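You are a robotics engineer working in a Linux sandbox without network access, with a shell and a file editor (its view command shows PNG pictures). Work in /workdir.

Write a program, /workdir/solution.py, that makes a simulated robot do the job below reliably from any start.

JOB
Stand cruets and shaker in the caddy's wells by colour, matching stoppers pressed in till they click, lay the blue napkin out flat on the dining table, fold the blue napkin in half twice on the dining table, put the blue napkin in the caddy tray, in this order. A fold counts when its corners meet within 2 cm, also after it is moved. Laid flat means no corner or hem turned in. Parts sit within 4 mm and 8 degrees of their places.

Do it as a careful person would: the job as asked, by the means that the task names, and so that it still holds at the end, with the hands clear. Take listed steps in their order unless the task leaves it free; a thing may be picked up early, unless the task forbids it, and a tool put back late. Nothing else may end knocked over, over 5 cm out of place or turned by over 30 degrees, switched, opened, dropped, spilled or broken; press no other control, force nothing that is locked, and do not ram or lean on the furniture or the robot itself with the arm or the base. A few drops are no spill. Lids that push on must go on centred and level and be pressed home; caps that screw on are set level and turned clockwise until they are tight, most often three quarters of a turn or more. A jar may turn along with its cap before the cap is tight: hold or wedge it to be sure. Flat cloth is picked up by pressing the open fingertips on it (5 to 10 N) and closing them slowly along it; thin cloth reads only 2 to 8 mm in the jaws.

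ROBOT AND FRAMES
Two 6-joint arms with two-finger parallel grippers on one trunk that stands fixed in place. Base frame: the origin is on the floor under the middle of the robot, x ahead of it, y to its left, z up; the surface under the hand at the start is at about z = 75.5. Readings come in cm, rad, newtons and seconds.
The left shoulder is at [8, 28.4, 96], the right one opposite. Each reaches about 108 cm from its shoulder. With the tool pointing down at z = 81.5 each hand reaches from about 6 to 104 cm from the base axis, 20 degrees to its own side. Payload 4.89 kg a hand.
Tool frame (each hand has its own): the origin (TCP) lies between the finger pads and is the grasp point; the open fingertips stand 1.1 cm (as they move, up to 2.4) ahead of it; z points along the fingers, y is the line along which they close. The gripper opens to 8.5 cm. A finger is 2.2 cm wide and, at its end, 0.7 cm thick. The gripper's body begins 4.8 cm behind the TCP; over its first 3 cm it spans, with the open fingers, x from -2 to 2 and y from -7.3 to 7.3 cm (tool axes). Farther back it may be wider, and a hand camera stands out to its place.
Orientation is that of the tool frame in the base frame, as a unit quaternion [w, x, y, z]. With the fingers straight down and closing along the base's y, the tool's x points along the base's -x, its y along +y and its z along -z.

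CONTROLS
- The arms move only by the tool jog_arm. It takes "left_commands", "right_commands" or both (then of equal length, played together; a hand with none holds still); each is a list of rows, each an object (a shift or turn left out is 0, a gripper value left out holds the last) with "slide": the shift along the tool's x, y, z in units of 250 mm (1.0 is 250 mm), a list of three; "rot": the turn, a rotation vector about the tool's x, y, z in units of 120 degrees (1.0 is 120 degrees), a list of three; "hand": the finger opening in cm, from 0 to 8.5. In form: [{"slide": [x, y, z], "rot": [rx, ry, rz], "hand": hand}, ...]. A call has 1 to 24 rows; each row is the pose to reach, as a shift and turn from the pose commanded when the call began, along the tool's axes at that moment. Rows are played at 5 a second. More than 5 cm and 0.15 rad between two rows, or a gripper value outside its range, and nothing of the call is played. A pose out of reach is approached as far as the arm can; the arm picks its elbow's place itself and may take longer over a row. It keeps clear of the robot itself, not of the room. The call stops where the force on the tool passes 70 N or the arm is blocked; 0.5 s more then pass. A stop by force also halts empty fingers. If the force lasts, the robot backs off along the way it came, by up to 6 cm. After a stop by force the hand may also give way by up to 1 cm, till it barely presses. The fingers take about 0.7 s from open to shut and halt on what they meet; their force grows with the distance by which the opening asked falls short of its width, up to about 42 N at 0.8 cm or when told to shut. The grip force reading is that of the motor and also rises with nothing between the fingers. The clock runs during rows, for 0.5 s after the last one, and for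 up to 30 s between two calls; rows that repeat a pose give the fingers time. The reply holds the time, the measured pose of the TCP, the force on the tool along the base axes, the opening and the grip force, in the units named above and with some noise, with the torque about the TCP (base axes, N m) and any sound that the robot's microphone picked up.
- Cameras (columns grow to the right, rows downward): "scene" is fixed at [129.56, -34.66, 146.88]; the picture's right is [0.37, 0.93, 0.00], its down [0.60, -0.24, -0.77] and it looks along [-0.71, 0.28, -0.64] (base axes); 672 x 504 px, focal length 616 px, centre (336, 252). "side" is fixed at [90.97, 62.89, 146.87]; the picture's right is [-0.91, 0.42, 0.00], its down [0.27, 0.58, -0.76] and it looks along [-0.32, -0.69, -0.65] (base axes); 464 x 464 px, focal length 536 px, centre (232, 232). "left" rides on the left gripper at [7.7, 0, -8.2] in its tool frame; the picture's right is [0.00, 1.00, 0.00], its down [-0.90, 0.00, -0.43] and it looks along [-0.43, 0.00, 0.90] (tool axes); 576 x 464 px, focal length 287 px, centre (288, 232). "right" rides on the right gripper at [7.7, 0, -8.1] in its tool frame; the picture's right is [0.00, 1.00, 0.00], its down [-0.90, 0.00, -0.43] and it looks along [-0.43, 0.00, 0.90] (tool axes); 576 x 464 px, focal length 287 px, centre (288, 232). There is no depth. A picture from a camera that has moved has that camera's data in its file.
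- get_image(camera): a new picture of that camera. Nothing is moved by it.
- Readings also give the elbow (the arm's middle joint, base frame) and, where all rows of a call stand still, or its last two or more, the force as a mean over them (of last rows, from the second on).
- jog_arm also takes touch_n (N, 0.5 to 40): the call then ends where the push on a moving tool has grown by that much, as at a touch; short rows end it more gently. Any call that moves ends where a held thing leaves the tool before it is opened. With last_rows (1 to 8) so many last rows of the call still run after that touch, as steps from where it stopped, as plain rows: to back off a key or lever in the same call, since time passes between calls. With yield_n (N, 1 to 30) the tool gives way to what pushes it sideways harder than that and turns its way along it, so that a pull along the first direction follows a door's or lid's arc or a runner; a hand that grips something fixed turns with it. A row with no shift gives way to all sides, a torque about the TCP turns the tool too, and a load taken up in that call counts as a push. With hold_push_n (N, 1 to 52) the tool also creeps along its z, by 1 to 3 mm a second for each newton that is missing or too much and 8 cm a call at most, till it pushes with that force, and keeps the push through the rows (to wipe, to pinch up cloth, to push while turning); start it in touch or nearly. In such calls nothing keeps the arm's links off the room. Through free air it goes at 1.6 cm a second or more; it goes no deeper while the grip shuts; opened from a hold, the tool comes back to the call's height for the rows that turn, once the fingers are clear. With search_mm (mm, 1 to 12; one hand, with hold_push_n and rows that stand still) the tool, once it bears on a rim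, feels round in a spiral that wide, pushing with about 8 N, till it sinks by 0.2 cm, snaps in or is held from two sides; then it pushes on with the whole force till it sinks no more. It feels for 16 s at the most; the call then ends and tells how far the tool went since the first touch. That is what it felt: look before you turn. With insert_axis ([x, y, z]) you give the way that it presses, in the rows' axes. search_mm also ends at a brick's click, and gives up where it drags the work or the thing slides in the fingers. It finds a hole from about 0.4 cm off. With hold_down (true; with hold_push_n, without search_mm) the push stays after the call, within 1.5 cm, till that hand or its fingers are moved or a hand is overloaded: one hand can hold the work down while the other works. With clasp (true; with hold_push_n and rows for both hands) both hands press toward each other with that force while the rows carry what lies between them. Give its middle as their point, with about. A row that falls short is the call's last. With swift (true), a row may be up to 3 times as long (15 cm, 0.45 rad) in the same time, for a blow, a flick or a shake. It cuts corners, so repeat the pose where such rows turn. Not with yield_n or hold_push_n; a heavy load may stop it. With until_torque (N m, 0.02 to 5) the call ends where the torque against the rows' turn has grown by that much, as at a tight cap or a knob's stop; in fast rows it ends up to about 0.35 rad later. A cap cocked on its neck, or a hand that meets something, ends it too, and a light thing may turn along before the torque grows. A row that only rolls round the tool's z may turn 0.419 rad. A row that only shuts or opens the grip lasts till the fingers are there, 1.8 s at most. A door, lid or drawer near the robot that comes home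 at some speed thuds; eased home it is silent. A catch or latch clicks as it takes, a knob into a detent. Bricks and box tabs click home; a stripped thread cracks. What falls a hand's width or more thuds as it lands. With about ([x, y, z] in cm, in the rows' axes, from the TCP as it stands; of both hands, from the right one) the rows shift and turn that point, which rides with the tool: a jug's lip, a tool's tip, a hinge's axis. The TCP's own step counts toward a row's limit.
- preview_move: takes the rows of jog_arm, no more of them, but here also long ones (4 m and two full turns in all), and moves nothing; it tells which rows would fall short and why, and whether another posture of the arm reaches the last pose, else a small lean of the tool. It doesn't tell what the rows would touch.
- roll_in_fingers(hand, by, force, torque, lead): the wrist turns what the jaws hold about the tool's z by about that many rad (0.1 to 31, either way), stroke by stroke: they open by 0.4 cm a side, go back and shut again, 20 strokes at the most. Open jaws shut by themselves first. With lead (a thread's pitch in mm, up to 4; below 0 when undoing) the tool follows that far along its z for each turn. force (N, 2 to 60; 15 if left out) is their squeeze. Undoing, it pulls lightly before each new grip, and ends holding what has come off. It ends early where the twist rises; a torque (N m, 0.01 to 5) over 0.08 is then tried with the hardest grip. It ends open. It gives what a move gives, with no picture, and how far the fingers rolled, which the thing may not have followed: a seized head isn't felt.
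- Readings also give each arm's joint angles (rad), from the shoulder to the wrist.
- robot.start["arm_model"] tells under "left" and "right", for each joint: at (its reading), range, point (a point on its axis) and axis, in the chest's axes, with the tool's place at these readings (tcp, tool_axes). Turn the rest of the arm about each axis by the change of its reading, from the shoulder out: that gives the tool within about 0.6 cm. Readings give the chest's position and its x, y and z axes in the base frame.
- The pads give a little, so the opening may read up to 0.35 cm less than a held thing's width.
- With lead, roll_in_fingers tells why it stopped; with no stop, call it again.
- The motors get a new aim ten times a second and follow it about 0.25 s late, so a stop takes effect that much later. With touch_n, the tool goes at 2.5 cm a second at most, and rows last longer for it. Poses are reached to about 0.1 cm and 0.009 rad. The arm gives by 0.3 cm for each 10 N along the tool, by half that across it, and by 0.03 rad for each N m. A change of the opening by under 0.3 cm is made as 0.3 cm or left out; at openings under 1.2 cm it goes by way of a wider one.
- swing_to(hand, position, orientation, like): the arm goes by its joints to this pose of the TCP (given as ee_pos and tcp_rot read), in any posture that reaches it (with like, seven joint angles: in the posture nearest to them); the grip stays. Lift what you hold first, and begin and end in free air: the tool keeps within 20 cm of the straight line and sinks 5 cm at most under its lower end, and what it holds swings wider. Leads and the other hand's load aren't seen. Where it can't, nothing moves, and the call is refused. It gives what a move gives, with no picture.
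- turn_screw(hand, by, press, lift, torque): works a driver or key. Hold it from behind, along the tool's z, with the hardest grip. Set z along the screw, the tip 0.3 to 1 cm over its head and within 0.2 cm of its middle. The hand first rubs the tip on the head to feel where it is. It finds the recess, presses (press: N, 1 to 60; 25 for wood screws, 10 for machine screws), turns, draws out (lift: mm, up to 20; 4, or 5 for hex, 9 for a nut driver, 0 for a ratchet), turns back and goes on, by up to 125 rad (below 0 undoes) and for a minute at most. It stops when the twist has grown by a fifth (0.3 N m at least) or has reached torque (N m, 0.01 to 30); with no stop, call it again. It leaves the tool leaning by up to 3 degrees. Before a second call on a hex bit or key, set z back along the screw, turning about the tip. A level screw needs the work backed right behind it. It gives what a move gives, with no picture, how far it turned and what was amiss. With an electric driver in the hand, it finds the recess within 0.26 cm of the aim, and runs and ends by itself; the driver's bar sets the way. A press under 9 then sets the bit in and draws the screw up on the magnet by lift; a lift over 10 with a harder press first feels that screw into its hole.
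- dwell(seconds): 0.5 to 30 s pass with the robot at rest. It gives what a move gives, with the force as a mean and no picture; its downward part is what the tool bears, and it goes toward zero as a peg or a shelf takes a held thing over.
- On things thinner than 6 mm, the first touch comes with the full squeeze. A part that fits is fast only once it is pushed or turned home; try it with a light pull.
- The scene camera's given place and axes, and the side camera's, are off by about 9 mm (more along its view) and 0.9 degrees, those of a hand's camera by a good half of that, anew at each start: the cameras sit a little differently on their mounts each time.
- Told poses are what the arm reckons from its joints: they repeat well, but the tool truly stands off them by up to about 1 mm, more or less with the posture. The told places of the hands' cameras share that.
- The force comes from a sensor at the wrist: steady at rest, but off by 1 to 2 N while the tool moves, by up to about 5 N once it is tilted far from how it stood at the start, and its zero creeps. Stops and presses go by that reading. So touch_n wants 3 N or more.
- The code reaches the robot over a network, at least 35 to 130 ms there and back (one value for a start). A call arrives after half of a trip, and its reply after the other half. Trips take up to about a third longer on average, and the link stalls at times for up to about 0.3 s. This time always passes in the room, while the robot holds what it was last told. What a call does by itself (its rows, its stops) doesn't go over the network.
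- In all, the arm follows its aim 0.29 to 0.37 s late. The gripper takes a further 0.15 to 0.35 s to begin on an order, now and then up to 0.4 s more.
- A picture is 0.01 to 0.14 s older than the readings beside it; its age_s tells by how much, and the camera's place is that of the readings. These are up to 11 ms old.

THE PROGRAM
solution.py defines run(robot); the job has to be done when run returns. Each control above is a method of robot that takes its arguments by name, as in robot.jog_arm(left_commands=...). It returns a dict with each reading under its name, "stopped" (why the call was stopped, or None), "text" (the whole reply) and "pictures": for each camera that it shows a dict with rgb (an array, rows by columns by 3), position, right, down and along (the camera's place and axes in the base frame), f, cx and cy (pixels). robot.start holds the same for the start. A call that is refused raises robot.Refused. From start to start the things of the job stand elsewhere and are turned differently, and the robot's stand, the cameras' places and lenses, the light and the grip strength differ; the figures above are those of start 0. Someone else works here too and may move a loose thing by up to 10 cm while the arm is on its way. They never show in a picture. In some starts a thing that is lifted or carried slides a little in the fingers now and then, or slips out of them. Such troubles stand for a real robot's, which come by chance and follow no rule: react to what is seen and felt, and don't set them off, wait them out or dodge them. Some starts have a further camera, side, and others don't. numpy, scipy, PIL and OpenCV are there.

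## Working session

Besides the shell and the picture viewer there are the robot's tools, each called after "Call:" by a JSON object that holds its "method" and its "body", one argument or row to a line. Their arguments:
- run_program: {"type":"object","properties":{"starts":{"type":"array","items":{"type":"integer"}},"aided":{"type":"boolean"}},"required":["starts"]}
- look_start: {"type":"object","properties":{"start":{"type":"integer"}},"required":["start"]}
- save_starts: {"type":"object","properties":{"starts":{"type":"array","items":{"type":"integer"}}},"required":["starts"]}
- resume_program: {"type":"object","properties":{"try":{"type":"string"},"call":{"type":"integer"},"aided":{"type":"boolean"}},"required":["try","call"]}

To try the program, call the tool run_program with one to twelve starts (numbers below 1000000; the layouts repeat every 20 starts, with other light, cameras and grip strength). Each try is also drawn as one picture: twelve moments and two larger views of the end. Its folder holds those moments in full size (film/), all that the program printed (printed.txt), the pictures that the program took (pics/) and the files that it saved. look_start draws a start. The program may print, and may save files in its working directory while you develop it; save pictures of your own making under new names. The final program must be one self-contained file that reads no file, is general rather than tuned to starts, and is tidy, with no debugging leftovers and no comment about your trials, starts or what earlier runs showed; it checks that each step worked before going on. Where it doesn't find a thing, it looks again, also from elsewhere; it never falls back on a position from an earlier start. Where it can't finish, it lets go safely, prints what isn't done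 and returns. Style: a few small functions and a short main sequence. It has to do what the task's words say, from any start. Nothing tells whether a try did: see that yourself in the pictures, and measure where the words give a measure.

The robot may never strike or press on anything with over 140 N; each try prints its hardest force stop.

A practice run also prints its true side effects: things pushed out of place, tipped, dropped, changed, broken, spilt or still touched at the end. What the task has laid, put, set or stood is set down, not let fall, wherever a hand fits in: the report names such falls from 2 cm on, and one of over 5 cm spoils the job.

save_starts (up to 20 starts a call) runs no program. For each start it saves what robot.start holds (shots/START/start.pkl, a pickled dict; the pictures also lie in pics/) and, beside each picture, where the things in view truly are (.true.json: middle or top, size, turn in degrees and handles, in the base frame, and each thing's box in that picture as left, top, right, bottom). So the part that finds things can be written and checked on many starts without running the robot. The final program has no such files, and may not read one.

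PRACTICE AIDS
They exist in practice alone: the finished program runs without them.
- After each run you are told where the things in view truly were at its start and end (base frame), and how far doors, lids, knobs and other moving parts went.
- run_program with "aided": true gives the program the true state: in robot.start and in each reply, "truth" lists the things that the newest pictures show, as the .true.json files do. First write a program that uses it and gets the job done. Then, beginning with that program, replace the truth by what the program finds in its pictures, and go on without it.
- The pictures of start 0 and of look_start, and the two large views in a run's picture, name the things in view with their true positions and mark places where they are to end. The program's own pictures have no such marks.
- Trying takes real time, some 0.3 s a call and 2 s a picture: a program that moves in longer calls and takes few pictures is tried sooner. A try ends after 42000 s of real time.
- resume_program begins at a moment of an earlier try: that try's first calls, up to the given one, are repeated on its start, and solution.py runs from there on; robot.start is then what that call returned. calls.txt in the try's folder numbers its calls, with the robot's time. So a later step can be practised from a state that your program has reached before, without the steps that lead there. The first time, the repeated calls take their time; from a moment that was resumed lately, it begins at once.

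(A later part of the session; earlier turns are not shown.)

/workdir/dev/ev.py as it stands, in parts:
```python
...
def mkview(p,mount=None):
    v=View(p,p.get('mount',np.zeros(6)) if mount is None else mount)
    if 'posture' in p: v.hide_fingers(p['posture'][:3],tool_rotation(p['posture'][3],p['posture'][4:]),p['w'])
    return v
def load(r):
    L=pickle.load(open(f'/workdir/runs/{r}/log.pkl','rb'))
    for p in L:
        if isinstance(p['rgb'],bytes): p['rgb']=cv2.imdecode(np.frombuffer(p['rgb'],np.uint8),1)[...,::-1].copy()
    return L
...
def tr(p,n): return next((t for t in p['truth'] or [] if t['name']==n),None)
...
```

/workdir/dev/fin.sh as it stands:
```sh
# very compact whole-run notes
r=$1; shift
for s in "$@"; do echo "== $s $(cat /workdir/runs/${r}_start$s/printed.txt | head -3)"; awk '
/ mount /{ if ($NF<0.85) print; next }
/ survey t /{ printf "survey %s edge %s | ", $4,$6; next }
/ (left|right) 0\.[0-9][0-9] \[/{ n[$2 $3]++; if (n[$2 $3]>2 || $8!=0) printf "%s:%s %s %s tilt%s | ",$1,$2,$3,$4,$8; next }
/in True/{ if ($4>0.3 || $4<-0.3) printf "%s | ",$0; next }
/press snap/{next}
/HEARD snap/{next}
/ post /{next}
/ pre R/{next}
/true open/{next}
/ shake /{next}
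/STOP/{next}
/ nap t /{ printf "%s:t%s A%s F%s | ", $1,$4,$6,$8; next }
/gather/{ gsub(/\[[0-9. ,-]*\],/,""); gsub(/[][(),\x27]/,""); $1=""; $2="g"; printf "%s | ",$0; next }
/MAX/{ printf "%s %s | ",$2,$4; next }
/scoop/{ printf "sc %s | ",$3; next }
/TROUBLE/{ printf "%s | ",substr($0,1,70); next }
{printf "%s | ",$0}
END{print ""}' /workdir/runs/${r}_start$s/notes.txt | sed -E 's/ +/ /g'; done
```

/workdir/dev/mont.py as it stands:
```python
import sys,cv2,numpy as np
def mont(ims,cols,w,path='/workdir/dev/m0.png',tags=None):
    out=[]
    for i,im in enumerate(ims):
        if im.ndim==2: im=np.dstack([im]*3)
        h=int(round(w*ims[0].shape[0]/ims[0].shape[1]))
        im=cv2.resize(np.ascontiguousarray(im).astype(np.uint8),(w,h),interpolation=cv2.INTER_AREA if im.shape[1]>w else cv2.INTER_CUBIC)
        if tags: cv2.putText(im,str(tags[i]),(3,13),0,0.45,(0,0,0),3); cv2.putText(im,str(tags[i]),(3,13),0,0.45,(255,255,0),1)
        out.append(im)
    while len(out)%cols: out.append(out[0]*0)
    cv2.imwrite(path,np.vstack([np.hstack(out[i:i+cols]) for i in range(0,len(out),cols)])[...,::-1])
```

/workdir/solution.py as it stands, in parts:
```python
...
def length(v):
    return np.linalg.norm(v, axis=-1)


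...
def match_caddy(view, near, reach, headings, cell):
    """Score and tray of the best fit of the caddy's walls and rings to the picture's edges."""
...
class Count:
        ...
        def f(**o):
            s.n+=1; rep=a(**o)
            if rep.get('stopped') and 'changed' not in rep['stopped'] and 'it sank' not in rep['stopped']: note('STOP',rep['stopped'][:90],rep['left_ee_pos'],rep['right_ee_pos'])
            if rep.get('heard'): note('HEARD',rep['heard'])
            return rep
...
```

Call:
{"method": "run_program", "body": {
  "starts": [29,33,35,36,20,22,23,24,34,37,30,39],
  "aided": true
}}

```text
start 29: the program ran to its end; ended at 916 s after 377 calls; force stops 0; side effects: none; picture: runs/049_start29/film.png
truly, at the start (base frame, cm): table caddy middle [64.9, -46.1, 77.0], turned -90.0 degrees; soy cruet middle [65.6, 12.5, 80.0], turned -87.0 degrees; vinegar cruet middle [72.7, 21.9, 80.0], turned -87.0 degrees; chili cruet middle [73.1, 12.9, 80.0], turned -87.0 degrees; sesame shaker middle [65.2, 21.5, 79.2], turned -87.0 degrees; black stopper middle [57.6, 22.1, 77.0], turned -87.0 degrees; white stopper middle [58.2, 11.1, 77.0], turned -87.0 degrees; red stopper middle [57.9, 16.6, 77.0], turned -87.0 degrees; blue napkin middle [66.5, -12.9, 77.4], its own corners [[57.6, -19.1, 75.7], [60.0, -10.1, 75.6], [64.3, 1.3, 77.3], [77.2, -18.7, 75.6]], 33% lying open; dining table top [85.0, -15.0, 75.5], turned 90.0 degrees; caddy tray top [61.8, -46.1, 76.1], turned -90.0 degrees; yellow drying tray middle [64.9, 17.0, 76.0], turned -87.0 degrees
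truly, at the end (base frame, cm): table caddy middle [65.0, -46.2, 77.0], turned -90.0 degrees; soy cruet middle [75.3, -38.5, 80.1], turned -42.0 degrees; vinegar cruet middle [75.2, -43.6, 80.1], turned -86.0 degrees; chili cruet middle [75.2, -48.9, 80.1], turned -89.0 degrees; sesame shaker middle [75.0, -54.1, 79.3], turned -84.0 degrees; black stopper middle [75.3, -38.5, 84.3], turned -88.0 degrees; white stopper middle [75.2, -43.6, 84.3], turned -90.0 degrees; red stopper middle [75.2, -48.9, 84.3], turned -37.0 degrees; blue napkin middle [60.5, -45.1, 76.4], its own corners [[53.6, -37.7, 76.3], [54.8, -38.1, 76.4], [54.8, -37.7, 76.8], [53.9, -37.8, 76.2]], 26% lying open; dining table top [85.0, -15.0, 75.5], turned 90.0 degrees; caddy tray top [61.9, -46.1, 76.1], turned -90.0 degrees; yellow drying tray middle [64.9, 17.0, 76.0], turned -87.0 degrees

start 33: the program ran to its end; ended at 1854 s after 676 calls; force stops 0; side effects: none; picture: runs/049_start33/film.png
truly, at the start (base frame, cm): table caddy middle [64.7, -46.7, 77.0], turned -91.0 degrees; soy cruet middle [65.7, 12.1, 80.0], turned -94.0 degrees; vinegar cruet middle [73.7, 20.6, 80.0], turned -94.0 degrees; chili cruet middle [73.2, 11.6, 80.0], turned -94.0 degrees; sesame shaker middle [66.2, 21.0, 79.2], turned -94.0 degrees; black stopper middle [58.8, 22.5, 77.0], turned -94.0 degrees; white stopper middle [58.1, 11.5, 77.0], turned -94.0 degrees; red stopper middle [58.5, 17.0, 77.0], turned -94.0 degrees; blue napkin middle [66.5, -12.8, 77.4], its own corners [[57.6, -19.1, 75.7], [60.0, -10.1, 75.6], [64.3, 1.4, 77.3], [77.2, -18.6, 75.6]], 33% lying open; dining table top [85.0, -15.0, 75.5], turned 90.0 degrees; caddy tray top [61.6, -46.6, 76.1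], turned -91.0 degrees; yellow drying tray middle [65.5, 16.6, 76.0], turned -94.0 degrees
truly, at the end (base frame, cm): table caddy middle [64.7, -46.4, 77.0], turned -92.0 degrees; soy cruet middle [75.3, -38.9, 80.1], turned -96.0 degrees; vinegar cruet middle [75.0, -44.1, 80.1], turned -97.0 degrees; chili cruet middle [74.9, -49.3, 80.1], turned -95.0 degrees; sesame shaker middle [74.7, -54.6, 79.3], turned -96.0 degrees; black stopper middle [75.3, -38.9, 84.3], turned -97.0 degrees; white stopper middle [75.0, -44.1, 84.3], turned -66.0 degrees; red stopper middle [74.9, -49.3, 84.3], turned -125.0 degrees; blue napkin middle [70.6, -21.3, 76.1], its own corners [[53.6, -9.6, 76.7], [70.1, -31.1, 75.6], [84.4, -32.0, 76.6], [65.8, -32.0, 75.6]], 42% lying open; dining table top [85.0, -15.0, 75.5], turned 90.0 degrees; caddy tray top [61.6, -46.3, 76.1], turned -92.0 degrees; yellow drying tray middle [65.5, 16.6, 76.0], turned -94.0 degrees
Stopped because an arm did not get to where it was sent. Not done: napkin laid flat; napkin folded twice; napkin in the caddy.

start 35: the program ran to its end; ended at 1378 s after 539 calls; force stops 0; side effects: none; picture: runs/049_start35/film.png
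truly, at the start (base frame, cm): table caddy middle [65.0, -47.3, 77.0], turned -85.0 degrees; soy cruet middle [65.5, 12.3, 80.0], turned -93.0 degrees; vinegar cruet middle [73.4, 21.0, 80.0], turned -93.0 degrees; chili cruet middle [73.0, 12.0, 80.0], turned -93.0 degrees; sesame shaker middle [65.9, 21.3, 79.2], turned -93.0 degrees; black stopper middle [58.4, 22.6, 77.0], turned -93.0 degrees; white stopper middle [57.9, 11.6, 77.0], turned -93.0 degrees; red stopper middle [58.2, 17.1, 77.0], turned -93.0 degrees; blue napkin middle [66.5, -12.9, 77.4], its own corners [[57.6, -19.1, 75.7], [60.0, -10.1, 75.6], [64.3, 1.3, 77.3], [77.2, -18.7, 75.6]], 33% lying open; dining table top [85.0, -15.0, 75.5], turned 90.0 degrees; caddy tray top [61.9, -47.6, 76.1], turned -85.0 degrees; yellow drying tray middle [65.2, 16.8, 76.0], turned -93.0 degrees
truly, at the end (base frame, cm): table caddy middle [65.1, -47.3, 77.0], turned -85.0 degrees; soy cruet middle [74.6, -38.6, 80.1], turned -102.0 degrees; vinegar cruet middle [75.1, -43.8, 80.1], turned -87.0 degrees; chili cruet middle [75.5, -49.0, 80.1], turned -89.0 degrees; sesame shaker middle [75.9, -54.2, 79.3], turned -89.0 degrees; black stopper middle [74.6, -38.6, 84.3], turned -89.0 degrees; white stopper middle [75.1, -43.8, 84.3], turned -87.0 degrees; red stopper middle [75.5, -49.0, 84.3], turned -89.0 degrees; blue napkin middle [76.6, -19.5, 76.6], its own corners [[77.8, -28.6, 76.6], [78.1, -28.4, 76.2], [78.4, -28.3, 75.6], [77.6, -28.1, 77.0]], 18% lying open; dining table top [85.0, -15.0, 75.5], turned 90.0 degrees; caddy tray top [62.0, -47.6, 76.1], turned -85.0 degrees; yellow drying tray middle [65.2, 16.8, 76.0], turned -93.0 degrees
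Stopped because stopped in row 5 (left hand): the held thing left the tool; the commanded pose is now the measured one. Not done: napkin laid flat; napkin folded twice; napkin in the caddy.

start 36: the program ran to its end; ended at 2574 s after 1179 calls; force stops 0; side effects: none; picture: runs/049_start36/film.png
truly, at the start (base frame, cm): table caddy middle [64.7, -42.5, 77.0], turned -85.0 degrees; soy cruet middle [65.3, 16.7, 80.0], turned -80.0 degrees; vinegar cruet middle [71.0, 26.9, 80.0], turned -80.0 degrees; chili cruet middle [72.7, 18.1, 80.0], turned -80.0 degrees; sesame shaker middle [63.7, 25.6, 79.2], turned -80.0 degrees; black stopper middle [56.1, 25.2, 77.0], turned -80.0 degrees; white stopper middle [58.1, 14.4, 77.0], turned -80.0 degrees; red stopper middle [57.1, 19.8, 77.0], turned -80.0 degrees; blue napkin middle [66.5, -7.9, 77.4], its own corners [[57.6, -14.1, 75.7], [60.0, -5.1, 75.6], [64.3, 6.3, 77.3], [77.2, -13.7, 75.6]], 33% lying open; dining table top [85.0, -10.0, 75.5], turned 90.0 degrees; caddy tray top [61.7, -42.8, 76.1], turned -85.0 degrees; yellow drying tray middle [64.0, 21.1, 76.0], turned -80.0 degrees
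truly, at the end (base frame, cm): table caddy middle [64.8, -42.5, 77.0], turned -85.0 degrees; soy cruet middle [74.2, -33.7, 80.1], turned -74.0 degrees; vinegar cruet middle [74.7, -38.9, 80.1], turned -80.0 degrees; chili cruet middle [75.1, -44.2, 80.1], turned -74.0 degrees; sesame shaker middle [75.6, -49.3, 79.3], turned -78.0 degrees; black stopper middle [74.2, -33.7, 84.3], turned -75.0 degrees; white stopper middle [74.7, -38.9, 84.3], turned -75.0 degrees; red stopper middle [75.1, -44.2, 84.3], turned 14.0 degrees; blue napkin middle [73.0, 77.9, 48.0], its own corners [[76.9, 78.7, 47.7], [78.4, 70.6, 49.1], [80.0, 92.0, 42.9], [67.8, 77.1, 50.4]], 42% lying open; dining table top [85.0, -10.0, 75.5], turned 90.0 degrees; caddy tray top [61.7, -42.8, 76.1], turned -85.0 degrees; yellow drying tray middle [64.0, 21.1, 76.0], turned -80.0 degrees
Stopped because the napkin was not found. Not done: napkin laid flat; napkin folded twice; napkin in the caddy.

start 20: the program ran to its end; ended at 2777 s after 1049 calls; force stops 0; side effects: none; picture: runs/049_start20/film.png
truly, at the start (base frame, cm): table caddy middle [66.0, -36.0, 77.0], turned -90.0 degrees; soy cruet middle [63.3, 21.5, 80.0], turned -90.0 degrees; vinegar cruet middle [70.8, 30.5, 80.0], turned -90.0 degrees; chili cruet middle [70.8, 21.5, 80.0], turned -90.0 degrees; sesame shaker middle [63.3, 30.5, 79.2], turned -90.0 degrees; black stopper middle [55.8, 31.6, 77.0], turned -90.0 degrees; white stopper middle [55.8, 20.6, 77.0], turned -90.0 degrees; red stopper middle [55.8, 26.1, 77.0], turned -90.0 degrees; blue napkin middle [66.5, -2.9, 77.4], its own corners [[57.6, -9.1, 75.7], [60.0, -0.1, 75.6], [64.3, 11.3, 77.3], [77.2, -8.7, 75.6]], 33%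 lying open; dining table top [85.0, -5.0, 75.5], turned 90.0 degrees; caddy tray top [62.9, -36.0, 76.1], turned -90.0 degrees; yellow drying tray middle [62.8, 26.0, 76.0], turned -90.0 degrees
truly, at the end (base frame, cm): table caddy middle [66.0, -36.0, 77.0], turned -90.0 degrees; soy cruet middle [76.3, -28.3, 80.1], turned -91.0 degrees; vinegar cruet middle [76.2, -33.5, 80.1], turned -85.0 degrees; chili cruet middle [76.2, -38.5, 80.1], turned -91.0 degrees; sesame shaker middle [76.1, -43.8, 79.3], turned -96.0 degrees; black stopper middle [76.3, -28.3, 84.3], turned -91.0 degrees; white stopper middle [76.2, -33.5, 84.3], turned -116.0 degrees; red stopper middle [76.2, -38.5, 84.3], turned -94.0 degrees; blue napkin middle [57.9, -14.5, 76.9], its own corners [[57.7, -8.0, 77.4], [59.9, -11.4, 75.6], [57.5, -20.0, 77.3], [59.5, -14.7, 77.9]], 17% lying open; dining table top [85.0, -5.0, 75.5], turned 90.0 degrees; caddy tray top [62.9, -36.0, 76.1], turned -90.0 degrees; yellow drying tray middle [62.8, 26.0, 76.0], turned -90.0 degrees
Stopped because the corners of the napkin were not found. Not done: napkin laid flat; napkin folded twice; napkin in the caddy.

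start 22: the program ran to its end; ended at 1422 s after 579 calls; force stops 0; side effects: none; picture: runs/049_start22/film.png
truly, at the start (base frame, cm): table caddy middle [76.0, -36.0, 77.0], turned -90.0 degrees; soy cruet middle [74.6, 22.7, 80.0], turned -91.0 degrees; vinegar cruet middle [82.2, 31.7, 80.0], turned -91.0 degrees; chili cruet middle [82.1, 22.7, 80.0], turned -91.0 degrees; sesame shaker middle [74.7, 31.7, 79.2], turned -91.0 degrees; black stopper middle [67.2, 32.8, 77.0], turned -91.0 degrees; white stopper middle [67.1, 21.8, 77.0], turned -91.0 degrees; red stopper middle [67.2, 27.3, 77.0], turned -91.0 degrees; blue napkin middle [76.5, -2.9, 77.4], its own corners [[67.6, -9.1, 75.7], [70.0, -0.1, 75.6], [74.3, 11.3, 77.3], [87.2, -8.7, 75.6]], 33% lying open; dining table top [95.0, -5.0, 75.5], turned 90.0 degrees; caddy tray top [72.9, -36.0, 76.1], turned -90.0 degrees; yellow drying tray middle [74.2, 27.2, 76.0], turned -91.0 degrees
truly, at the end (base frame, cm): table caddy middle [76.0, -36.0, 77.0], turned -90.0 degrees; soy cruet middle [86.2, -28.3, 80.1], turned -90.0 degrees; vinegar cruet middle [86.2, -33.4, 80.1], turned -91.0 degrees; chili cruet middle [86.2, -38.6, 80.1], turned -82.0 degrees; sesame shaker middle [86.2, -43.8, 79.3], turned -91.0 degrees; black stopper middle [86.2, -28.3, 84.3], turned 2.0 degrees; white stopper middle [86.2, -33.4, 84.3], turned -91.0 degrees; red stopper middle [86.2, -38.6, 84.3], turned -91.0 degrees; blue napkin middle [82.3, -8.7, 76.7], its own corners [[82.1, -17.1, 76.3], [83.6, -17.2, 77.0], [85.8, -17.0, 75.9], [83.0, -16.7, 76.6]], 17% lying open; dining table top [95.0, -5.0, 75.5], turned 90.0 degrees; caddy tray top [72.9, -36.0, 76.1], turned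 -90.0 degrees; yellow drying tray middle [74.2, 27.2, 76.0], turned -91.0 degrees
Stopped because an arm did not get to where it was sent. Not done: napkin laid flat; napkin folded twice; napkin in the caddy.

start 23: the program ran to its end; ended at 943 s after 404 calls; force stops 0; side effects: none; picture: runs/049_start23/film.png
truly, at the start (base frame, cm): table caddy middle [65.7, -36.7, 77.0], turned -91.0 degrees; soy cruet middle [63.9, 22.6, 80.0], turned -102.0 degrees; vinegar cruet middle [73.2, 29.8, 80.0], turned -102.0 degrees; chili cruet middle [71.2, 21.0, 80.0], turned -102.0 degrees; sesame shaker middle [65.8, 31.4, 79.2], turned -102.0 degrees; black stopper middle [58.7, 34.0, 77.0], turned -102.0 degrees; white stopper middle [56.4, 23.2, 77.0], turned -102.0 degrees; red stopper middle [57.5, 28.6, 77.0], turned -102.0 degrees; blue napkin middle [66.5, -2.8, 77.4], its own corners [[57.6, -9.1, 75.7], [60.0, -0.1, 75.6], [64.3, 11.4, 77.3], [77.2, -8.6, 75.6]], 33% lying open; dining table top [85.0, -5.0, 75.5], turned 90.0 degrees; caddy tray top [62.6, -36.6, 76.1], turned -91.0 degrees; yellow drying tray middle [64.4, 27.1, 76.0], turned -102.0 degrees
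truly, at the end (base frame, cm): table caddy middle [65.7, -36.7, 77.0], turned -91.0 degrees; soy cruet middle [76.0, -29.1, 80.1], turned -104.0 degrees; vinegar cruet middle [75.9, -34.3, 80.1], turned -102.0 degrees; chili cruet middle [75.8, -39.5, 80.1], turned -103.0 degrees; sesame shaker middle [75.7, -44.6, 79.3], turned -170.0 degrees; black stopper middle [76.0, -29.1, 84.3], turned -104.0 degrees; white stopper middle [75.9, -34.3, 84.3], turned -102.0 degrees; red stopper middle [75.8, -39.5, 84.3], turned -101.0 degrees; blue napkin middle [61.8, -35.4, 76.4], its own corners [[54.7, -28.6, 76.2], [55.0, -28.9, 76.4], [54.9, -29.6, 77.8], [55.1, -28.6, 76.2]], 26% lying open; dining table top [85.0, -5.0, 75.5], turned 90.0 degrees; caddy tray top [62.6, -36.6, 76.1], turned -91.0 degrees; yellow drying tray middle [64.4, 27.1, 76.0], turned -102.0 degrees

start 24: the program ran to its end; ended at 884 s after 382 calls; force stops 0; side effects: none; picture: runs/049_start24/film.png
truly, at the start (base frame, cm): table caddy middle [65.8, -36.9, 77.0], turned -92.0 degrees; soy cruet middle [65.0, 22.8, 80.0], turned -93.0 degrees; vinegar cruet middle [72.9, 31.5, 80.0], turned -93.0 degrees; chili cruet middle [72.5, 22.5, 80.0], turned -93.0 degrees; sesame shaker middle [65.4, 31.8, 79.2], turned -93.0 degrees; black stopper middle [57.9, 33.2, 77.0], turned -93.0 degrees; white stopper middle [57.4, 22.2, 77.0], turned -93.0 degrees; red stopper middle [57.7, 27.7, 77.0], turned -93.0 degrees; blue napkin middle [66.5, -2.9, 77.4], its own corners [[57.6, -9.1, 75.7], [60.0, -0.1, 75.6], [64.3, 11.3, 77.3], [77.2, -8.7, 75.6]], 33% lying open; dining table top [85.0, -5.0, 75.5], turned 90.0 degrees; caddy tray top [62.7, -36.8,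 76.1], turned -92.0 degrees; yellow drying tray middle [64.7, 27.4, 76.0], turned -93.0 degrees
truly, at the end (base frame, cm): table caddy middle [65.9, -36.8, 77.0], turned -92.0 degrees; soy cruet middle [76.3, -29.3, 80.1], turned -95.0 degrees; vinegar cruet middle [76.1, -34.6, 80.1], turned -93.0 degrees; chili cruet middle [76.0, -39.8, 80.1], turned -93.0 degrees; sesame shaker middle [75.8, -45.0, 79.3], turned -97.0 degrees; black stopper middle [76.3, -29.3, 84.3], turned -93.0 degrees; white stopper middle [76.1, -34.6, 84.3], turned -95.0 degrees; red stopper middle [76.0, -39.8, 84.3], turned -95.0 degrees; blue napkin middle [62.2, -35.9, 76.4], its own corners [[55.1, -28.9, 76.2], [55.4, -29.6, 76.3], [55.7, -29.6, 77.2], [54.9, -29.0, 76.2]], 26% lying open; dining table top [85.0, -5.0, 75.5], turned 90.0 degrees; caddy tray top [62.8, -36.8, 76.1], turned -92.0 degrees; yellow drying tray middle [64.7, 27.4, 76.0], turned -93.0 degrees

start 34: the program ran to its end; ended at 942 s after 409 calls; force stops 0; side effects: none; picture: runs/049_start34/film.png
truly, at the start (base frame, cm): table caddy middle [66.0, -36.0, 77.0], turned -90.0 degrees; soy cruet middle [64.7, 21.7, 80.0], turned -102.0 degrees; vinegar cruet middle [73.9, 28.9, 80.0], turned -102.0 degrees; chili cruet middle [72.0, 20.1, 80.0], turned -102.0 degrees; sesame shaker middle [66.6, 30.5, 79.2], turned -102.0 degrees; black stopper middle [59.4, 33.1, 77.0], turned -102.0 degrees; white stopper middle [57.1, 22.4, 77.0], turned -102.0 degrees; red stopper middle [58.3, 27.7, 77.0], turned -102.0 degrees; blue napkin middle [66.5, -2.9, 77.4], its own corners [[57.6, -9.1, 75.7], [60.0, -0.1, 75.6], [64.3, 11.3, 77.3], [77.2, -8.7, 75.6]], 33% lying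 open; dining table top [85.0, -5.0, 75.5], turned 90.0 degrees; caddy tray top [62.9, -36.0, 76.1], turned -90.0 degrees; yellow drying tray middle [65.1, 26.2, 76.0], turned -102.0 degrees
truly, at the end (base frame, cm): table caddy middle [66.1, -35.9, 77.0], turned -90.0 degrees; soy cruet middle [76.3, -28.0, 80.1], turned -103.0 degrees; vinegar cruet middle [76.3, -33.3, 80.1], turned -102.0 degrees; chili cruet middle [76.3, -38.5, 80.1], turned -101.0 degrees; sesame shaker middle [76.4, -43.7, 79.3], turned -95.0 degrees; black stopper middle [76.3, -28.0, 84.3], turned -103.0 degrees; white stopper middle [76.3, -33.3, 84.3], turned -103.0 degrees; red stopper middle [76.3, -38.5, 84.3], turned -103.0 degrees; blue napkin middle [61.8, -35.1, 76.4], its own corners [[54.7, -28.1, 76.4], [55.0, -28.8, 76.6], [55.5, -28.7, 77.6], [54.8, -28.2, 76.2]], 27% lying open; dining table top [85.0, -5.0, 75.5], turned 90.0 degrees; caddy tray top [63.0, -35.9, 76.1], turned -90.0 degrees; yellow drying tray middle [65.1, 26.2, 76.0], turned -102.0 degrees

start 37: the program ran to its end; ended at 7121 s after 2589 calls; force stops 0; side effects: none; picture: runs/049_start37/film.png
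truly, at the start (base frame, cm): table caddy middle [66.7, -36.8, 77.0], turned -91.0 degrees; soy cruet middle [65.8, 22.6, 80.0], turned -92.0 degrees; vinegar cruet middle [73.6, 31.4, 80.0], turned -92.0 degrees; chili cruet middle [73.3, 22.4, 80.0], turned -92.0 degrees; sesame shaker middle [66.1, 31.6, 79.2], turned -92.0 degrees; black stopper middle [58.6, 32.9, 77.0], turned -92.0 degrees; white stopper middle [58.3, 21.9, 77.0], turned -92.0 degrees; red stopper middle [58.4, 27.4, 77.0], turned -92.0 degrees; blue napkin middle [66.5, -2.8, 77.4], its own corners [[57.6, -9.1, 75.7], [60.0, -0.1, 75.6], [64.3, 11.4, 77.3], [77.2, -8.6, 75.6]], 33% lying open; dining table top [85.0, -5.0, 75.5], turned 90.0 degrees; caddy tray top [63.6, -36.8, 76.1], turned -91.0 degrees; yellow drying tray middle [65.4, 27.1, 76.0], turned -92.0 degrees
truly, at the end (base frame, cm): table caddy middle [66.7, -36.8, 77.0], turned -91.0 degrees; soy cruet middle [77.0, -29.1, 80.1], turned -92.0 degrees; vinegar cruet middle [77.0, -34.4, 80.1], turned -92.0 degrees; chili cruet middle [76.9, -39.6, 80.1], turned -93.0 degrees; sesame shaker middle [76.7, -44.8, 79.3], turned -94.0 degrees; black stopper middle [77.0, -29.1, 84.3], turned -93.0 degrees; white stopper middle [77.0, -34.4, 84.3], turned -93.0 degrees; red stopper middle [76.9, -39.6, 84.3], turned -93.0 degrees; blue napkin middle [64.9, 0.4, 76.1], its own corners [[82.3, 7.0, 75.6], [57.8, 6.4, 75.6], [56.5, -17.5, 75.6], [57.6, 8.2, 76.1]], 40% lying open; dining table top [85.0, -5.0, 75.5], turned 90.0 degrees; caddy tray top [63.6, -36.8, 76.1], turned -91.0 degrees; yellow drying tray middle [65.4, 27.1, 76.0], turned -92.0 degrees
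Stopped because an arm did not get to where it was sent. Not done: napkin laid flat; napkin folded twice; napkin in the caddy.

start 30: the program ran to its end; ended at 865 s after 361 calls; force stops 0; side effects: none; picture: runs/049_start30/film.png
truly, at the start (base frame, cm): table caddy middle [65.6, -37.1, 77.0], turned -93.0 degrees; soy cruet middle [62.7, 21.8, 80.0], turned -93.0 degrees; vinegar cruet middle [70.7, 30.4, 80.0], turned -93.0 degrees; chili cruet middle [70.2, 21.4, 80.0], turned -93.0 degrees; sesame shaker middle [63.2, 30.8, 79.2], turned -93.0 degrees; black stopper middle [55.8, 32.2, 77.0], turned -93.0 degrees; white stopper middle [55.2, 21.3, 77.0], turned -93.0 degrees; red stopper middle [55.5, 26.7, 77.0], turned -93.0 degrees; blue napkin middle [66.5, -2.9, 77.4], its own corners [[57.6, -9.1, 75.7], [60.0, -0.1, 75.6], [64.3, 11.3, 77.3], [77.2, -8.7, 75.6]], 33% lying open; dining table top [85.0, -5.0, 75.5], turned 90.0 degrees; caddy tray top [62.5, -37.0, 76.1], turned -93.0 degrees; yellow drying tray middle [62.5, 26.3, 76.0], turned -93.0 degrees
truly, at the end (base frame, cm): table caddy middle [65.6, -37.2, 77.0], turned -93.0 degrees; soy cruet middle [76.3, -30.0, 80.1], turned -96.0 degrees; vinegar cruet middle [75.9, -35.2, 80.1], turned -96.0 degrees; chili cruet middle [75.7, -40.4, 80.1], turned -97.0 degrees; sesame shaker middle [75.4, -45.6, 79.3], turned -96.0 degrees; black stopper middle [76.3, -30.0, 84.3], turned -96.0 degrees; white stopper middle [75.9, -35.2, 84.3], turned -96.0 degrees; red stopper middle [75.7, -40.4, 84.3], turned -95.0 degrees; blue napkin middle [62.5, -36.1, 76.4], its own corners [[55.1, -29.2, 76.3], [55.6, -29.6, 76.4], [55.7, -29.5, 77.1], [55.2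, -29.3, 76.2]], 27% lying open; dining table top [85.0, -5.0, 75.5], turned 90.0 degrees; caddy tray top [62.5, -37.0, 76.1], turned -93.0 degrees; yellow drying tray middle [62.5, 26.3, 76.0], turned -93.0 degrees

start 39: the program ran to its end; ended at 886 s after 374 calls; force stops 0; side effects: none; picture: runs/049_start39/film.png
truly, at the start (base frame, cm): table caddy middle [63.4, -37.4, 77.0], turned -95.0 degrees; soy cruet middle [65.3, 23.0, 80.0], turned -84.0 degrees; vinegar cruet middle [71.9, 32.7, 80.0], turned -84.0 degrees; chili cruet middle [72.8, 23.8, 80.0], turned -84.0 degrees; sesame shaker middle [64.5, 32.0, 79.2], turned -84.0 degrees; black stopper middle [56.9, 32.3, 77.0], turned -84.0 degrees; white stopper middle [58.0, 21.3, 77.0], turned -84.0 degrees; red stopper middle [57.4, 26.8, 77.0], turned -84.0 degrees; blue napkin middle [66.5, -2.9, 77.4], its own corners [[57.6, -9.1, 75.7], [60.0, -0.1, 75.6], [64.3, 11.3, 77.3], [77.2, -8.7, 75.6]], 33% lying open; dining table top [85.0, -5.0, 75.5], turned 90.0 degrees; caddy tray top [60.4, -37.1, 76.1], turned -95.0 degrees; yellow drying tray middle [64.4, 27.5, 76.0], turned -84.0 degrees
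truly, at the end (base frame, cm): table caddy middle [63.5, -37.2, 77.0], turned -97.0 degrees; soy cruet middle [74.5, -30.6, 80.1], turned -90.0 degrees; vinegar cruet middle [73.9, -35.8, 80.1], turned -90.0 degrees; chili cruet middle [73.4, -41.0, 80.1], turned -91.0 degrees; sesame shaker middle [72.7, -46.2, 79.3], turned -92.0 degrees; black stopper middle [74.5, -30.6, 84.3], turned -76.0 degrees; white stopper middle [73.9, -35.8, 84.3], turned -91.0 degrees; red stopper middle [73.4, -41.0, 84.3], turned -93.0 degrees; blue napkin middle [60.1, -35.8, 76.3], its own corners [[53.2, -28.3, 76.3], [53.7, -28.7, 76.4], [53.9, -28.8, 77.2], [53.2, -28.5, 76.2]], 26% lying open; dining table top [85.0, -5.0, 75.5], turned 90.0 degrees; caddy tray top [60.4, -36.8, 76.1], turned -97.0 degrees; yellow drying tray middle [64.4, 27.5, 76.0], turned -84.0 degrees
```

```bash
cd /workdir/dev; sh fin.sh 049 29 23 24 34 30 39 | cut -c1-700; sh fin.sh 049 33 35 36 20 22 37 | cut -c1-1300
```

```text
== 29 
survey 173.5 edge 42.44 | 93 caddy off [0.4, 0.26] | 156 caddy off [0.34, 0.32] | 218 TROUBLE the red stopper is not in the fingers | 225:red stopper right tilt63 | 236:red stopper right tilt63 | 247:red stopper right tilt0 | 300:t715 A0.33 F10.31 | g r 0.2 l 0.2 | 308 taut 21.69 | 320:t767 A0.91 F3.96 | 331:t794 A0.99 F0.64 | g l 0.23 r 0.2 | sc 0.2 | 356:t870 A0.25 F0.58 | true 1.1 | pre 1.1 | sc 0.36 | 376:t914 A0.27 F0.57 | true 1.3 | 
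== 23 
survey 138.7 edge 42.46 | 97 in True 0.53 [0.02, -0.02] | 183 TROUBLE stopped in row 8 (right hand): the held thing left the to | 190:sesame shaker right tilt90 | 201:sesame shaker right tilt90 | 212:sesame shaker right tilt0 | 223 in True 0.36 [0.02, 0.02] | 327:t740 A0.33 F10.27 | g r 0.24 l 0.2 | 335 taut 22.01 | 347:t797 A0.93 F3.08 | 358:t824 A0.99 F0.57 | g l 0.2 r 0.2 | sc 0.2 | 383:t896 A0.25 F0.76 | true 2.1 | pre 2.1 | sc 0.32 | 403:t940 A0.26 F0.6 | true 1.9 | 
== 24 
survey 139.2 edge 42.46 | 156 TROUBLE the sesame shaker is not in the fingers | 163:sesame shaker right tilt0 | 309:t697 A0.33 F10.32 | g r 0.2 l 0.2 | 317 taut 22.25 | 329:t750 A0.89 F5.18 | 340:t776 A0.99 F0.67 | g l 0.2 r 0.2 | sc 0.2 | 365:t845 A0.25 F0.47 | true 1.4 | pre 1.4 | sc 0.29 | 381:t882 A0.27 F0.89 | true 1.4 | 
== 34 
survey 150.8 edge 42.49 | 131 caddy off [0.32, 0.48] | 176 TROUBLE the sesame shaker is not in the fingers | 197:sesame shaker right tilt0 | 232 caddy off [0.4, -0.04] | 299 caddy off [0.4, 0.56] | 310:t691 A0.33 F10.41 | g r 0.32 l 0.32 | 318 taut 22.32 | 330:t748 A0.87 F5.2 | 341:t775 A0.9 F2.0 | 357:t816 A0.98 F0.59 | g l 0.21 r 0.21 | sc 0.21 | 382:t887 A0.25 F0.58 | true 1.3 | pre 1.3 | sc 0.32 | 408:t940 A0.26 F0.65 | true 1.6 | 
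== 30 
survey 152.7 edge 42.43 | 288:t665 A0.33 F10.26 | g r 0.32 l 0.23 | 296 taut 22.79 | 308:t722 A0.91 F4.54 | 319:t750 A1.0 F0.58 | g l 0.32 r 0.23 | sc 0.2 | 344:t825 A0.25 F0.4 | true 0.9 | pre 0.9 | sc 0.29 | 360:t863 A0.27 F0.68 | true 1.0 | 
== 39 
survey 146.9 edge 42.42 | 301:t693 A0.33 F10.29 | g r 0.2 l 0.32 | 309 taut 22.31 | 321:t750 A0.91 F4.53 | 332:t776 A0.99 F0.49 | g l 0.2 r 0.2 | sc 0.2 | 357:t846 A0.25 F0.46 | true 1.3 | pre 1.3 | sc 0.32 | 373:t884 A0.27 F0.71 | true 1.3 | 
== 33 Stopped because an arm did not get to where it was sent. Not done: napkin laid flat; napkin folded twice; napkin in the caddy.
survey 180.3 edge 42.46 | 257 caddy off [0.42, 0.28] | 268:t651 A0.33 F10.27 | g r 0.2 l 0.2 | 276 taut 22.14 | 288:t705 A0.97 F1.45 | 299:t732 A1.0 F0.57 | g l 0.2 r 0.2 | sc 0.2 | 324:t814 A0.25 F0.87 | true 1.1 | pre 1.1 | sc 0.28 | 350 TROUBLE the caddy was lost from sight | 351 UNRAVEL ['right'] | g l 0.24 | 367 taut 9.25 | 381 TROUBLE stopped in row 6 (right hand): the held thing left the to | 382 UNRAVEL ['left'] | g r 0.0 | 397 TROUBLE stopped in row 6 (right hand): the held thing left the to | 398 UNRAVEL ['left'] | g r 0.0 | 413 TROUBLE stopped in row 4 (right hand): the held thing left the to | 414 UNRAVEL ['left'] | g r 0.0 | g r 0.0 | g r 0.0 | 435 TROUBLE stopped in row 3 (right hand): the held thing left the to | 436 UNRAVEL ['left'] | g r 0.0 | g r 0.0 | 454 TROUBLE stopped in row 6 (right hand): the held thing left the to | 455 UNRAVEL ['left'] | g r 0.0 | 470 TROUBLE stopped in row 3 (right hand): the held thing left the to | 471 UNRAVEL ['left'] | g r 0.0 | g r 0.0 | 489 TROUBLE stopped in row 5 (right hand): the held thing left the to | 490 UNRAVEL ['left'] | g r 0.0 | 505 TROUBLE stopped in row 5 (right hand): the held thing left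 the to | 506 UNRAVEL ['left'] | g r 0.0 | 521 TROUBLE stopped in row 5 (right hand): the held thing left the to | 522 UNRAVEL ['lef
== 35 Stopped because stopped in row 5 (left hand): the held thing left the tool; the commanded pose is now the measured one. Not done: napkin laid flat; napkin folded twice; napkin in the caddy.
survey 175.6 edge 42.44 | 278:t629 A0.33 F10.33 | g r 0.27 l 0.21 | 286 taut 22.34 | 298:t684 A0.94 F3.39 | 309:t711 A1.0 F0.6 | g l 0.32 r 0.23 | sc 0.21 | 334:t786 A0.25 F0.57 | true 0.9 | pre 0.9 | sc 0.32 | 360 TROUBLE the caddy was lost from sight | 361 UNRAVEL ['right'] | g l 0.0 | g l 0.0 | 379 TROUBLE stopped in row 3 (left hand): the held thing left the too | 380 UNRAVEL ['right'] | g l 0.0 | g l 0.04 | 398 TROUBLE stopped in row 6 (left hand): the held thing left the too | 399 UNRAVEL ['right'] | 411 TROUBLE stopped in row 5 (left hand): the held thing left the too | 412 UNRAVEL ['right'] | 424 TROUBLE stopped in row 4 (left hand): the held thing left the too | 425 UNRAVEL ['right'] | 437 TROUBLE stopped in row 5 (left hand): the held thing left the too | 438 UNRAVEL ['right'] | g l 0.0 | 453 TROUBLE stopped in row 5 (left hand): the held thing left the too | 454 UNRAVEL ['right'] | g l 0.0 | 469 TROUBLE stopped in row 4 (left hand): the held thing left the too | 470 UNRAVEL ['right'] | 482 TROUBLE stopped in row 7 (left hand): the held thing left the too | 483 UNRAVEL ['right'] | g l 0.0 | g l 0.0 | 501 TROUBLE stopped in row 5 (left hand): the held thing left the too | 502 UNRAVEL ['right'] | 514 TROUBLE stopped in row 3 (left hand): the held thing left the too | 515 
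== 36 Stopped because the napkin was not found. Not done: napkin laid flat; napkin folded twice; napkin in the caddy.
survey 157.8 edge 42.47 | 223 TROUBLE the red stopper is not in the fingers | 230:red stopper right tilt63 | 242:red stopper right tilt63 | 253:red stopper right tilt0 | 302:t675 A0.33 F10.19 | g r 0.24 l 0.21 | 310 taut 22.22 | 322:t729 A0.94 F2.17 | 333:t755 A0.98 F1.33 | 344:t780 A0.99 F1.32 | g l 0.45 r 0.38 | 349 TROUBLE stopped in row 3 (left hand): the held thing left the too | 350 UNRAVEL ['right'] | g l 0.56 | 366 taut 32.4 | 377:t876 A0.44 F11.84 | g l 0.38 r 0.77 | 385 taut 19.51 | 397:t928 A0.56 F6.85 | g r 0.35 | 400 UNRAVEL ['right'] | g l 0.17 | g l 0.59 | 419 taut 28.0 | g r 0.32 | 436 taut 28.38 | g l 0.49 | 454 taut 27.97 | g r 0.49 | 472 taut 26.68 | g l 0.38 | 490 taut 25.39 | 491 TROUBLE the corners of the napkin were not found | 492 UNRAVEL ['left', 'right'] | g r 0.59 | 509 taut 25.96 | g l 0.28 | 527 taut 24.21 | g r 0.35 | 545 taut 25.55 | g l 0.24 | 563 taut 29.08 | g r 0.21 | 581 taut 30.41 | 582 TROUBLE the corners of the napkin were not found | 583 UNRAVEL ['left', 'right'] | g r 0.24 | 599 taut 29.21 | 603 TROUBLE stopped in row 9 (right hand): the held thing left the to | 674 TROUBLE the napkin was not found | 745 TROUBLE the napkin was not found | 816 TROUBLE the napkin was not found | 887 TROUBLE the napkin was not found | 958 TROUBLE the napkin w
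== 20 Stopped because the corners of the napkin were not found. Not done: napkin laid flat; napkin folded twice; napkin in the caddy.
survey 290.2 edge 42.42 | 144 caddy off [-0.1, 0.42] | 332:t788 A0.33 F10.32 | g r 0.25 l 0.28 | 340 taut 23.06 | 352:t844 A0.97 F1.36 | 363:t870 A0.99 F0.86 | 374:t894 A1.0 F0.55 | g l 0.28 r 0.36 | sc 0.2 | 399:t968 A0.25 F0.66 | true 1.7 | pre 1.7 | sc 0.31 | 425 TROUBLE the caddy was lost from sight | 426 UNRAVEL ['right'] | g l 0.0 | g l 0.0 | g l 0.0 | 447 TROUBLE stopped in row 6 (left hand): the held thing left the too | 448 UNRAVEL ['right'] | 460 TROUBLE stopped in row 4 (left hand): the held thing left the too | 461 UNRAVEL ['right'] | g l 0.0 | 476 TROUBLE stopped in row 4 (left hand): the held thing left the too | 477 UNRAVEL ['right'] | 489 TROUBLE stopped in row 4 (left hand): the held thing left the too | 490 UNRAVEL ['right'] | 502 TROUBLE stopped in row 4 (left hand): the held thing left the too | 503 UNRAVEL ['right'] | 515 TROUBLE stopped in row 7 (left hand): the held thing left the too | 516 UNRAVEL ['left', 'right'] | g r 0.36 | 534 taut 41.78 | 547:t1375 A0.22 F14.13 | true 11.7 | g r 0.48 | 550 UNRAVEL ['right'] | g l 0.45 | 565 taut 15.33 | g r 0.2 | 583 taut 33.85 | 594:t1503 A0.6 F12.12 | g l 0.0 r 0.39 | g l 0.31 | g r 0.2 | 608 taut 23.46 | 620:t1583 A0.84 F4.04 | g l 0.17 r 0.28 | g l 0.39 | g r 0.2 | 634 taut 22.88 | 646:t1664 A0.91 F1.68 | 662:t17
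== 22 Stopped because an arm did not get to where it was sent. Not done: napkin laid flat; napkin folded twice; napkin in the caddy.
survey 148.0 edge 52.45 | 136 TROUBLE stopped in row 6 (right hand): the held thing left the to | 143:chili cruet right tilt0 | 147 TROUBLE stopped in row 8 (right hand): the held thing left the to | 154:chili cruet right tilt0 | 300 TROUBLE the black stopper is not in the fingers | 307:black stopper left tilt90 | 321:black stopper right tilt63 | 332:black stopper right tilt0 | 348:t787 A0.32 F10.39 | g r 0.2 l 0.27 | 356 taut 23.42 | 368:t843 A0.95 F1.23 | 384:t885 A1.0 F0.55 | g l 0.24 r 0.2 | sc 0.2 | 409:t960 A0.25 F0.6 | true 2.1 | pre 2.1 | sc 0.32 | 435 TROUBLE the caddy was lost from sight | 436 UNRAVEL ['right'] | 448 TROUBLE stopped in row 6 (left hand): the held thing left the too | 449 UNRAVEL ['right'] | g l 0.09 | 464 TROUBLE stopped in row 7 (left hand): the held thing left the too | 465 UNRAVEL ['right'] | 477 TROUBLE stopped in row 5 (left hand): the held thing left the too | 478 UNRAVEL ['right'] | 488 TROUBLE an arm did not get to where it was sent | 489 UNRAVEL ['right'] | 499 TROUBLE an arm did not get to where it was sent | 500 UNRAVEL ['right'] | 510 TROUBLE an arm did not get to where it was sent | 511 UNRAVEL ['right'] | g l 0.24 | 524 TROUBLE stopped in row 4 (left hand): the held thing left the too | 525 UNRAVEL ['right'] | 535 TROUBLE an arm did not ge
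== 37 Stopped because an arm did not get to where it was sent. Not done: napkin laid flat; napkin folded twice; napkin in the caddy.
survey 166.7 edge 42.42 | 110 caddy off [-0.14, 0.38] | 304 caddy off [0.28, 0.38] | 315:t715 A0.33 F10.34 | g r 0.37 l 0.21 | 323 taut 22.38 | 335:t772 A0.85 F5.74 | 346:t800 A0.9 F2.09 | 362:t841 A0.92 F1.69 | 378:t882 A0.95 F1.81 | g l 0.37 r 0.21 | 386 taut 23.93 | 398:t938 A0.91 F2.7 | 414:t980 A0.92 F1.76 | 430:t1023 A0.94 F1.9 | g l 0.39 r 0.23 | 438 taut 23.83 | 450:t1082 A0.92 F2.21 | 466:t1124 A0.92 F1.74 | 482:t1166 A0.93 F1.66 | g l 0.39 r 0.37 | 490 taut 23.85 | 502:t1222 A0.9 F2.07 | 518:t1266 A0.93 F1.8 | 534:t1309 A0.96 F1.66 | g l 0.21 r 0.21 | 542 taut 23.69 | 554:t1362 A0.92 F2.01 | 570:t1404 A0.94 F1.65 | 586:t1446 A0.96 F1.63 | g l 0.21 r 0.21 | 594 taut 23.59 | 606:t1498 A0.94 F2.05 | 617:t1523 A0.95 F1.63 | 633:t1566 A0.96 F1.68 | g l 0.12 | g l 0.21 | 640 UNRAVEL ['left'] | g r 0.16 | g r 0.44 | 659 taut 29.78 | g l 0.21 | 676 taut 29.84 | g r 0.0 | g r 0.39 | 697 taut 35.28 | 708:t1791 A0.47 F11.21 | g l 0.48 r 0.44 | 716 taut 20.97 | 728:t1845 A0.49 F11.23 | g l 0.23 | 732 UNRAVEL ['left'] | g r 0.39 | 747 taut 31.3 | g l 0.71 | 765 taut 33.68 | 776:t1981 A0.48 F11.29 | g r 0.48 l 0.39 | 784 taut 29.41 | 796:t2040 A0.47 F11.96 | g l 0.48 | 800 TROUBLE the napkin does not lie flat | 801 UNRAVEL ['left'] | g r 0.0 | g r 0.32 | 819 taut 32.19 | 830:t2148 A0
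```

```bash
cd /workdir/dev; for d in ../runs/049_* ../runs/048_*; do echo $(basename $d) $(stat -c %y $d/solution.py | cut -c12-19) $(stat -c %y $d/film.png | cut -c9-19); done | sort -k3; cat > t12.py <<'E'
from ev import *
ims=[];T=[]
for s in (33,35,20,22,29,24):
    L=[p for p in load(f'049_start{s}') if p['tag']=='stow'][:10]
    out=[]
    for p in L:
        v=mkview(p); c=tr(p,'caddy tray')
        if not c: continue
        xy=np.array(c['top'][:2]); sc,b=match_caddy(v,xy,1.5,c['yaw']+90+np.arange(-2,2.1,1),.12); out.append('%.2f(%.1f)z%d'%(sc,length(b.xy-xy),p['posture'][2]))
    print(s,out)
    if s in(33,22,29): ims+=[L[0]['rgb'],L[-1]['rgb']]; T+=[f'{s} first',f'{s} last']
mont(ims,3,400,tags=T)
E
python t12.py
```

```text
048_start1 00:06:32 01 00:00:00
048_start12 00:06:32 01 00:00:00
048_start4 00:06:32 01 00:00:00
048_start6 00:06:33 01 00:00:00
048_start8 00:06:32 01 00:00:00
049_start20 00:33:17 01 00:00:00
049_start22 00:33:17 01 00:00:00
049_start23 00:33:13 01 00:00:00
049_start24 00:33:17 01 00:00:00
049_start29 00:33:58 01 00:00:00
049_start30 00:33:17 01 00:00:00
049_start33 00:33:16 01 00:00:00
049_start34 00:33:59 01 00:00:00
049_start35 00:33:59 01 00:00:00
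049_start36 00:33:54 01 00:00:00
049_start37 00:33:59 01 00:00:00
049_start39 00:33:59 01 00:00:00
33 ['0.22(0.4)z22', '0.23(0.1)z27', '0.25(0.1)z29', '0.24(0.1)z29', '0.24(0.1)z30', '0.24(0.1)z29', '0.25(0.1)z29', '0.24(0.1)z30', '0.24(0.1)z29', '0.24(0.1)z30']
35 ['0.21(0.3)z21', '0.21(0.7)z26', '0.15(1.0)z30', '0.16(1.0)z30', '0.15(1.0)z30', '0.16(1.0)z30', '0.16(0.8)z30', '0.16(0.8)z30', '0.15(0.8)z30', '0.15(1.0)z30']
20 ['0.17(0.6)z21', '0.16(0.0)z26', '0.17(0.1)z30', '0.18(0.1)z30', '0.18(0.0)z29', '0.19(0.0)z30', '0.19(0.1)z30', '0.18(0.3)z30', '0.17(0.0)z29', '0.18(0.1)z30']
22 ['0.13(0.1)z21', '0.17(0.2)z26', '0.16(0.5)z29', '0.16(0.4)z29', '0.16(0.4)z30', '0.16(0.4)z30', '0.17(0.4)z30', '0.16(0.4)z30', '0.17(0.4)z30', '0.16(0.4)z30']
29 ['0.27(0.1)z21', '0.27(0.1)z26', '0.27(0.1)z30']
24 ['0.27(0.1)z21']
```

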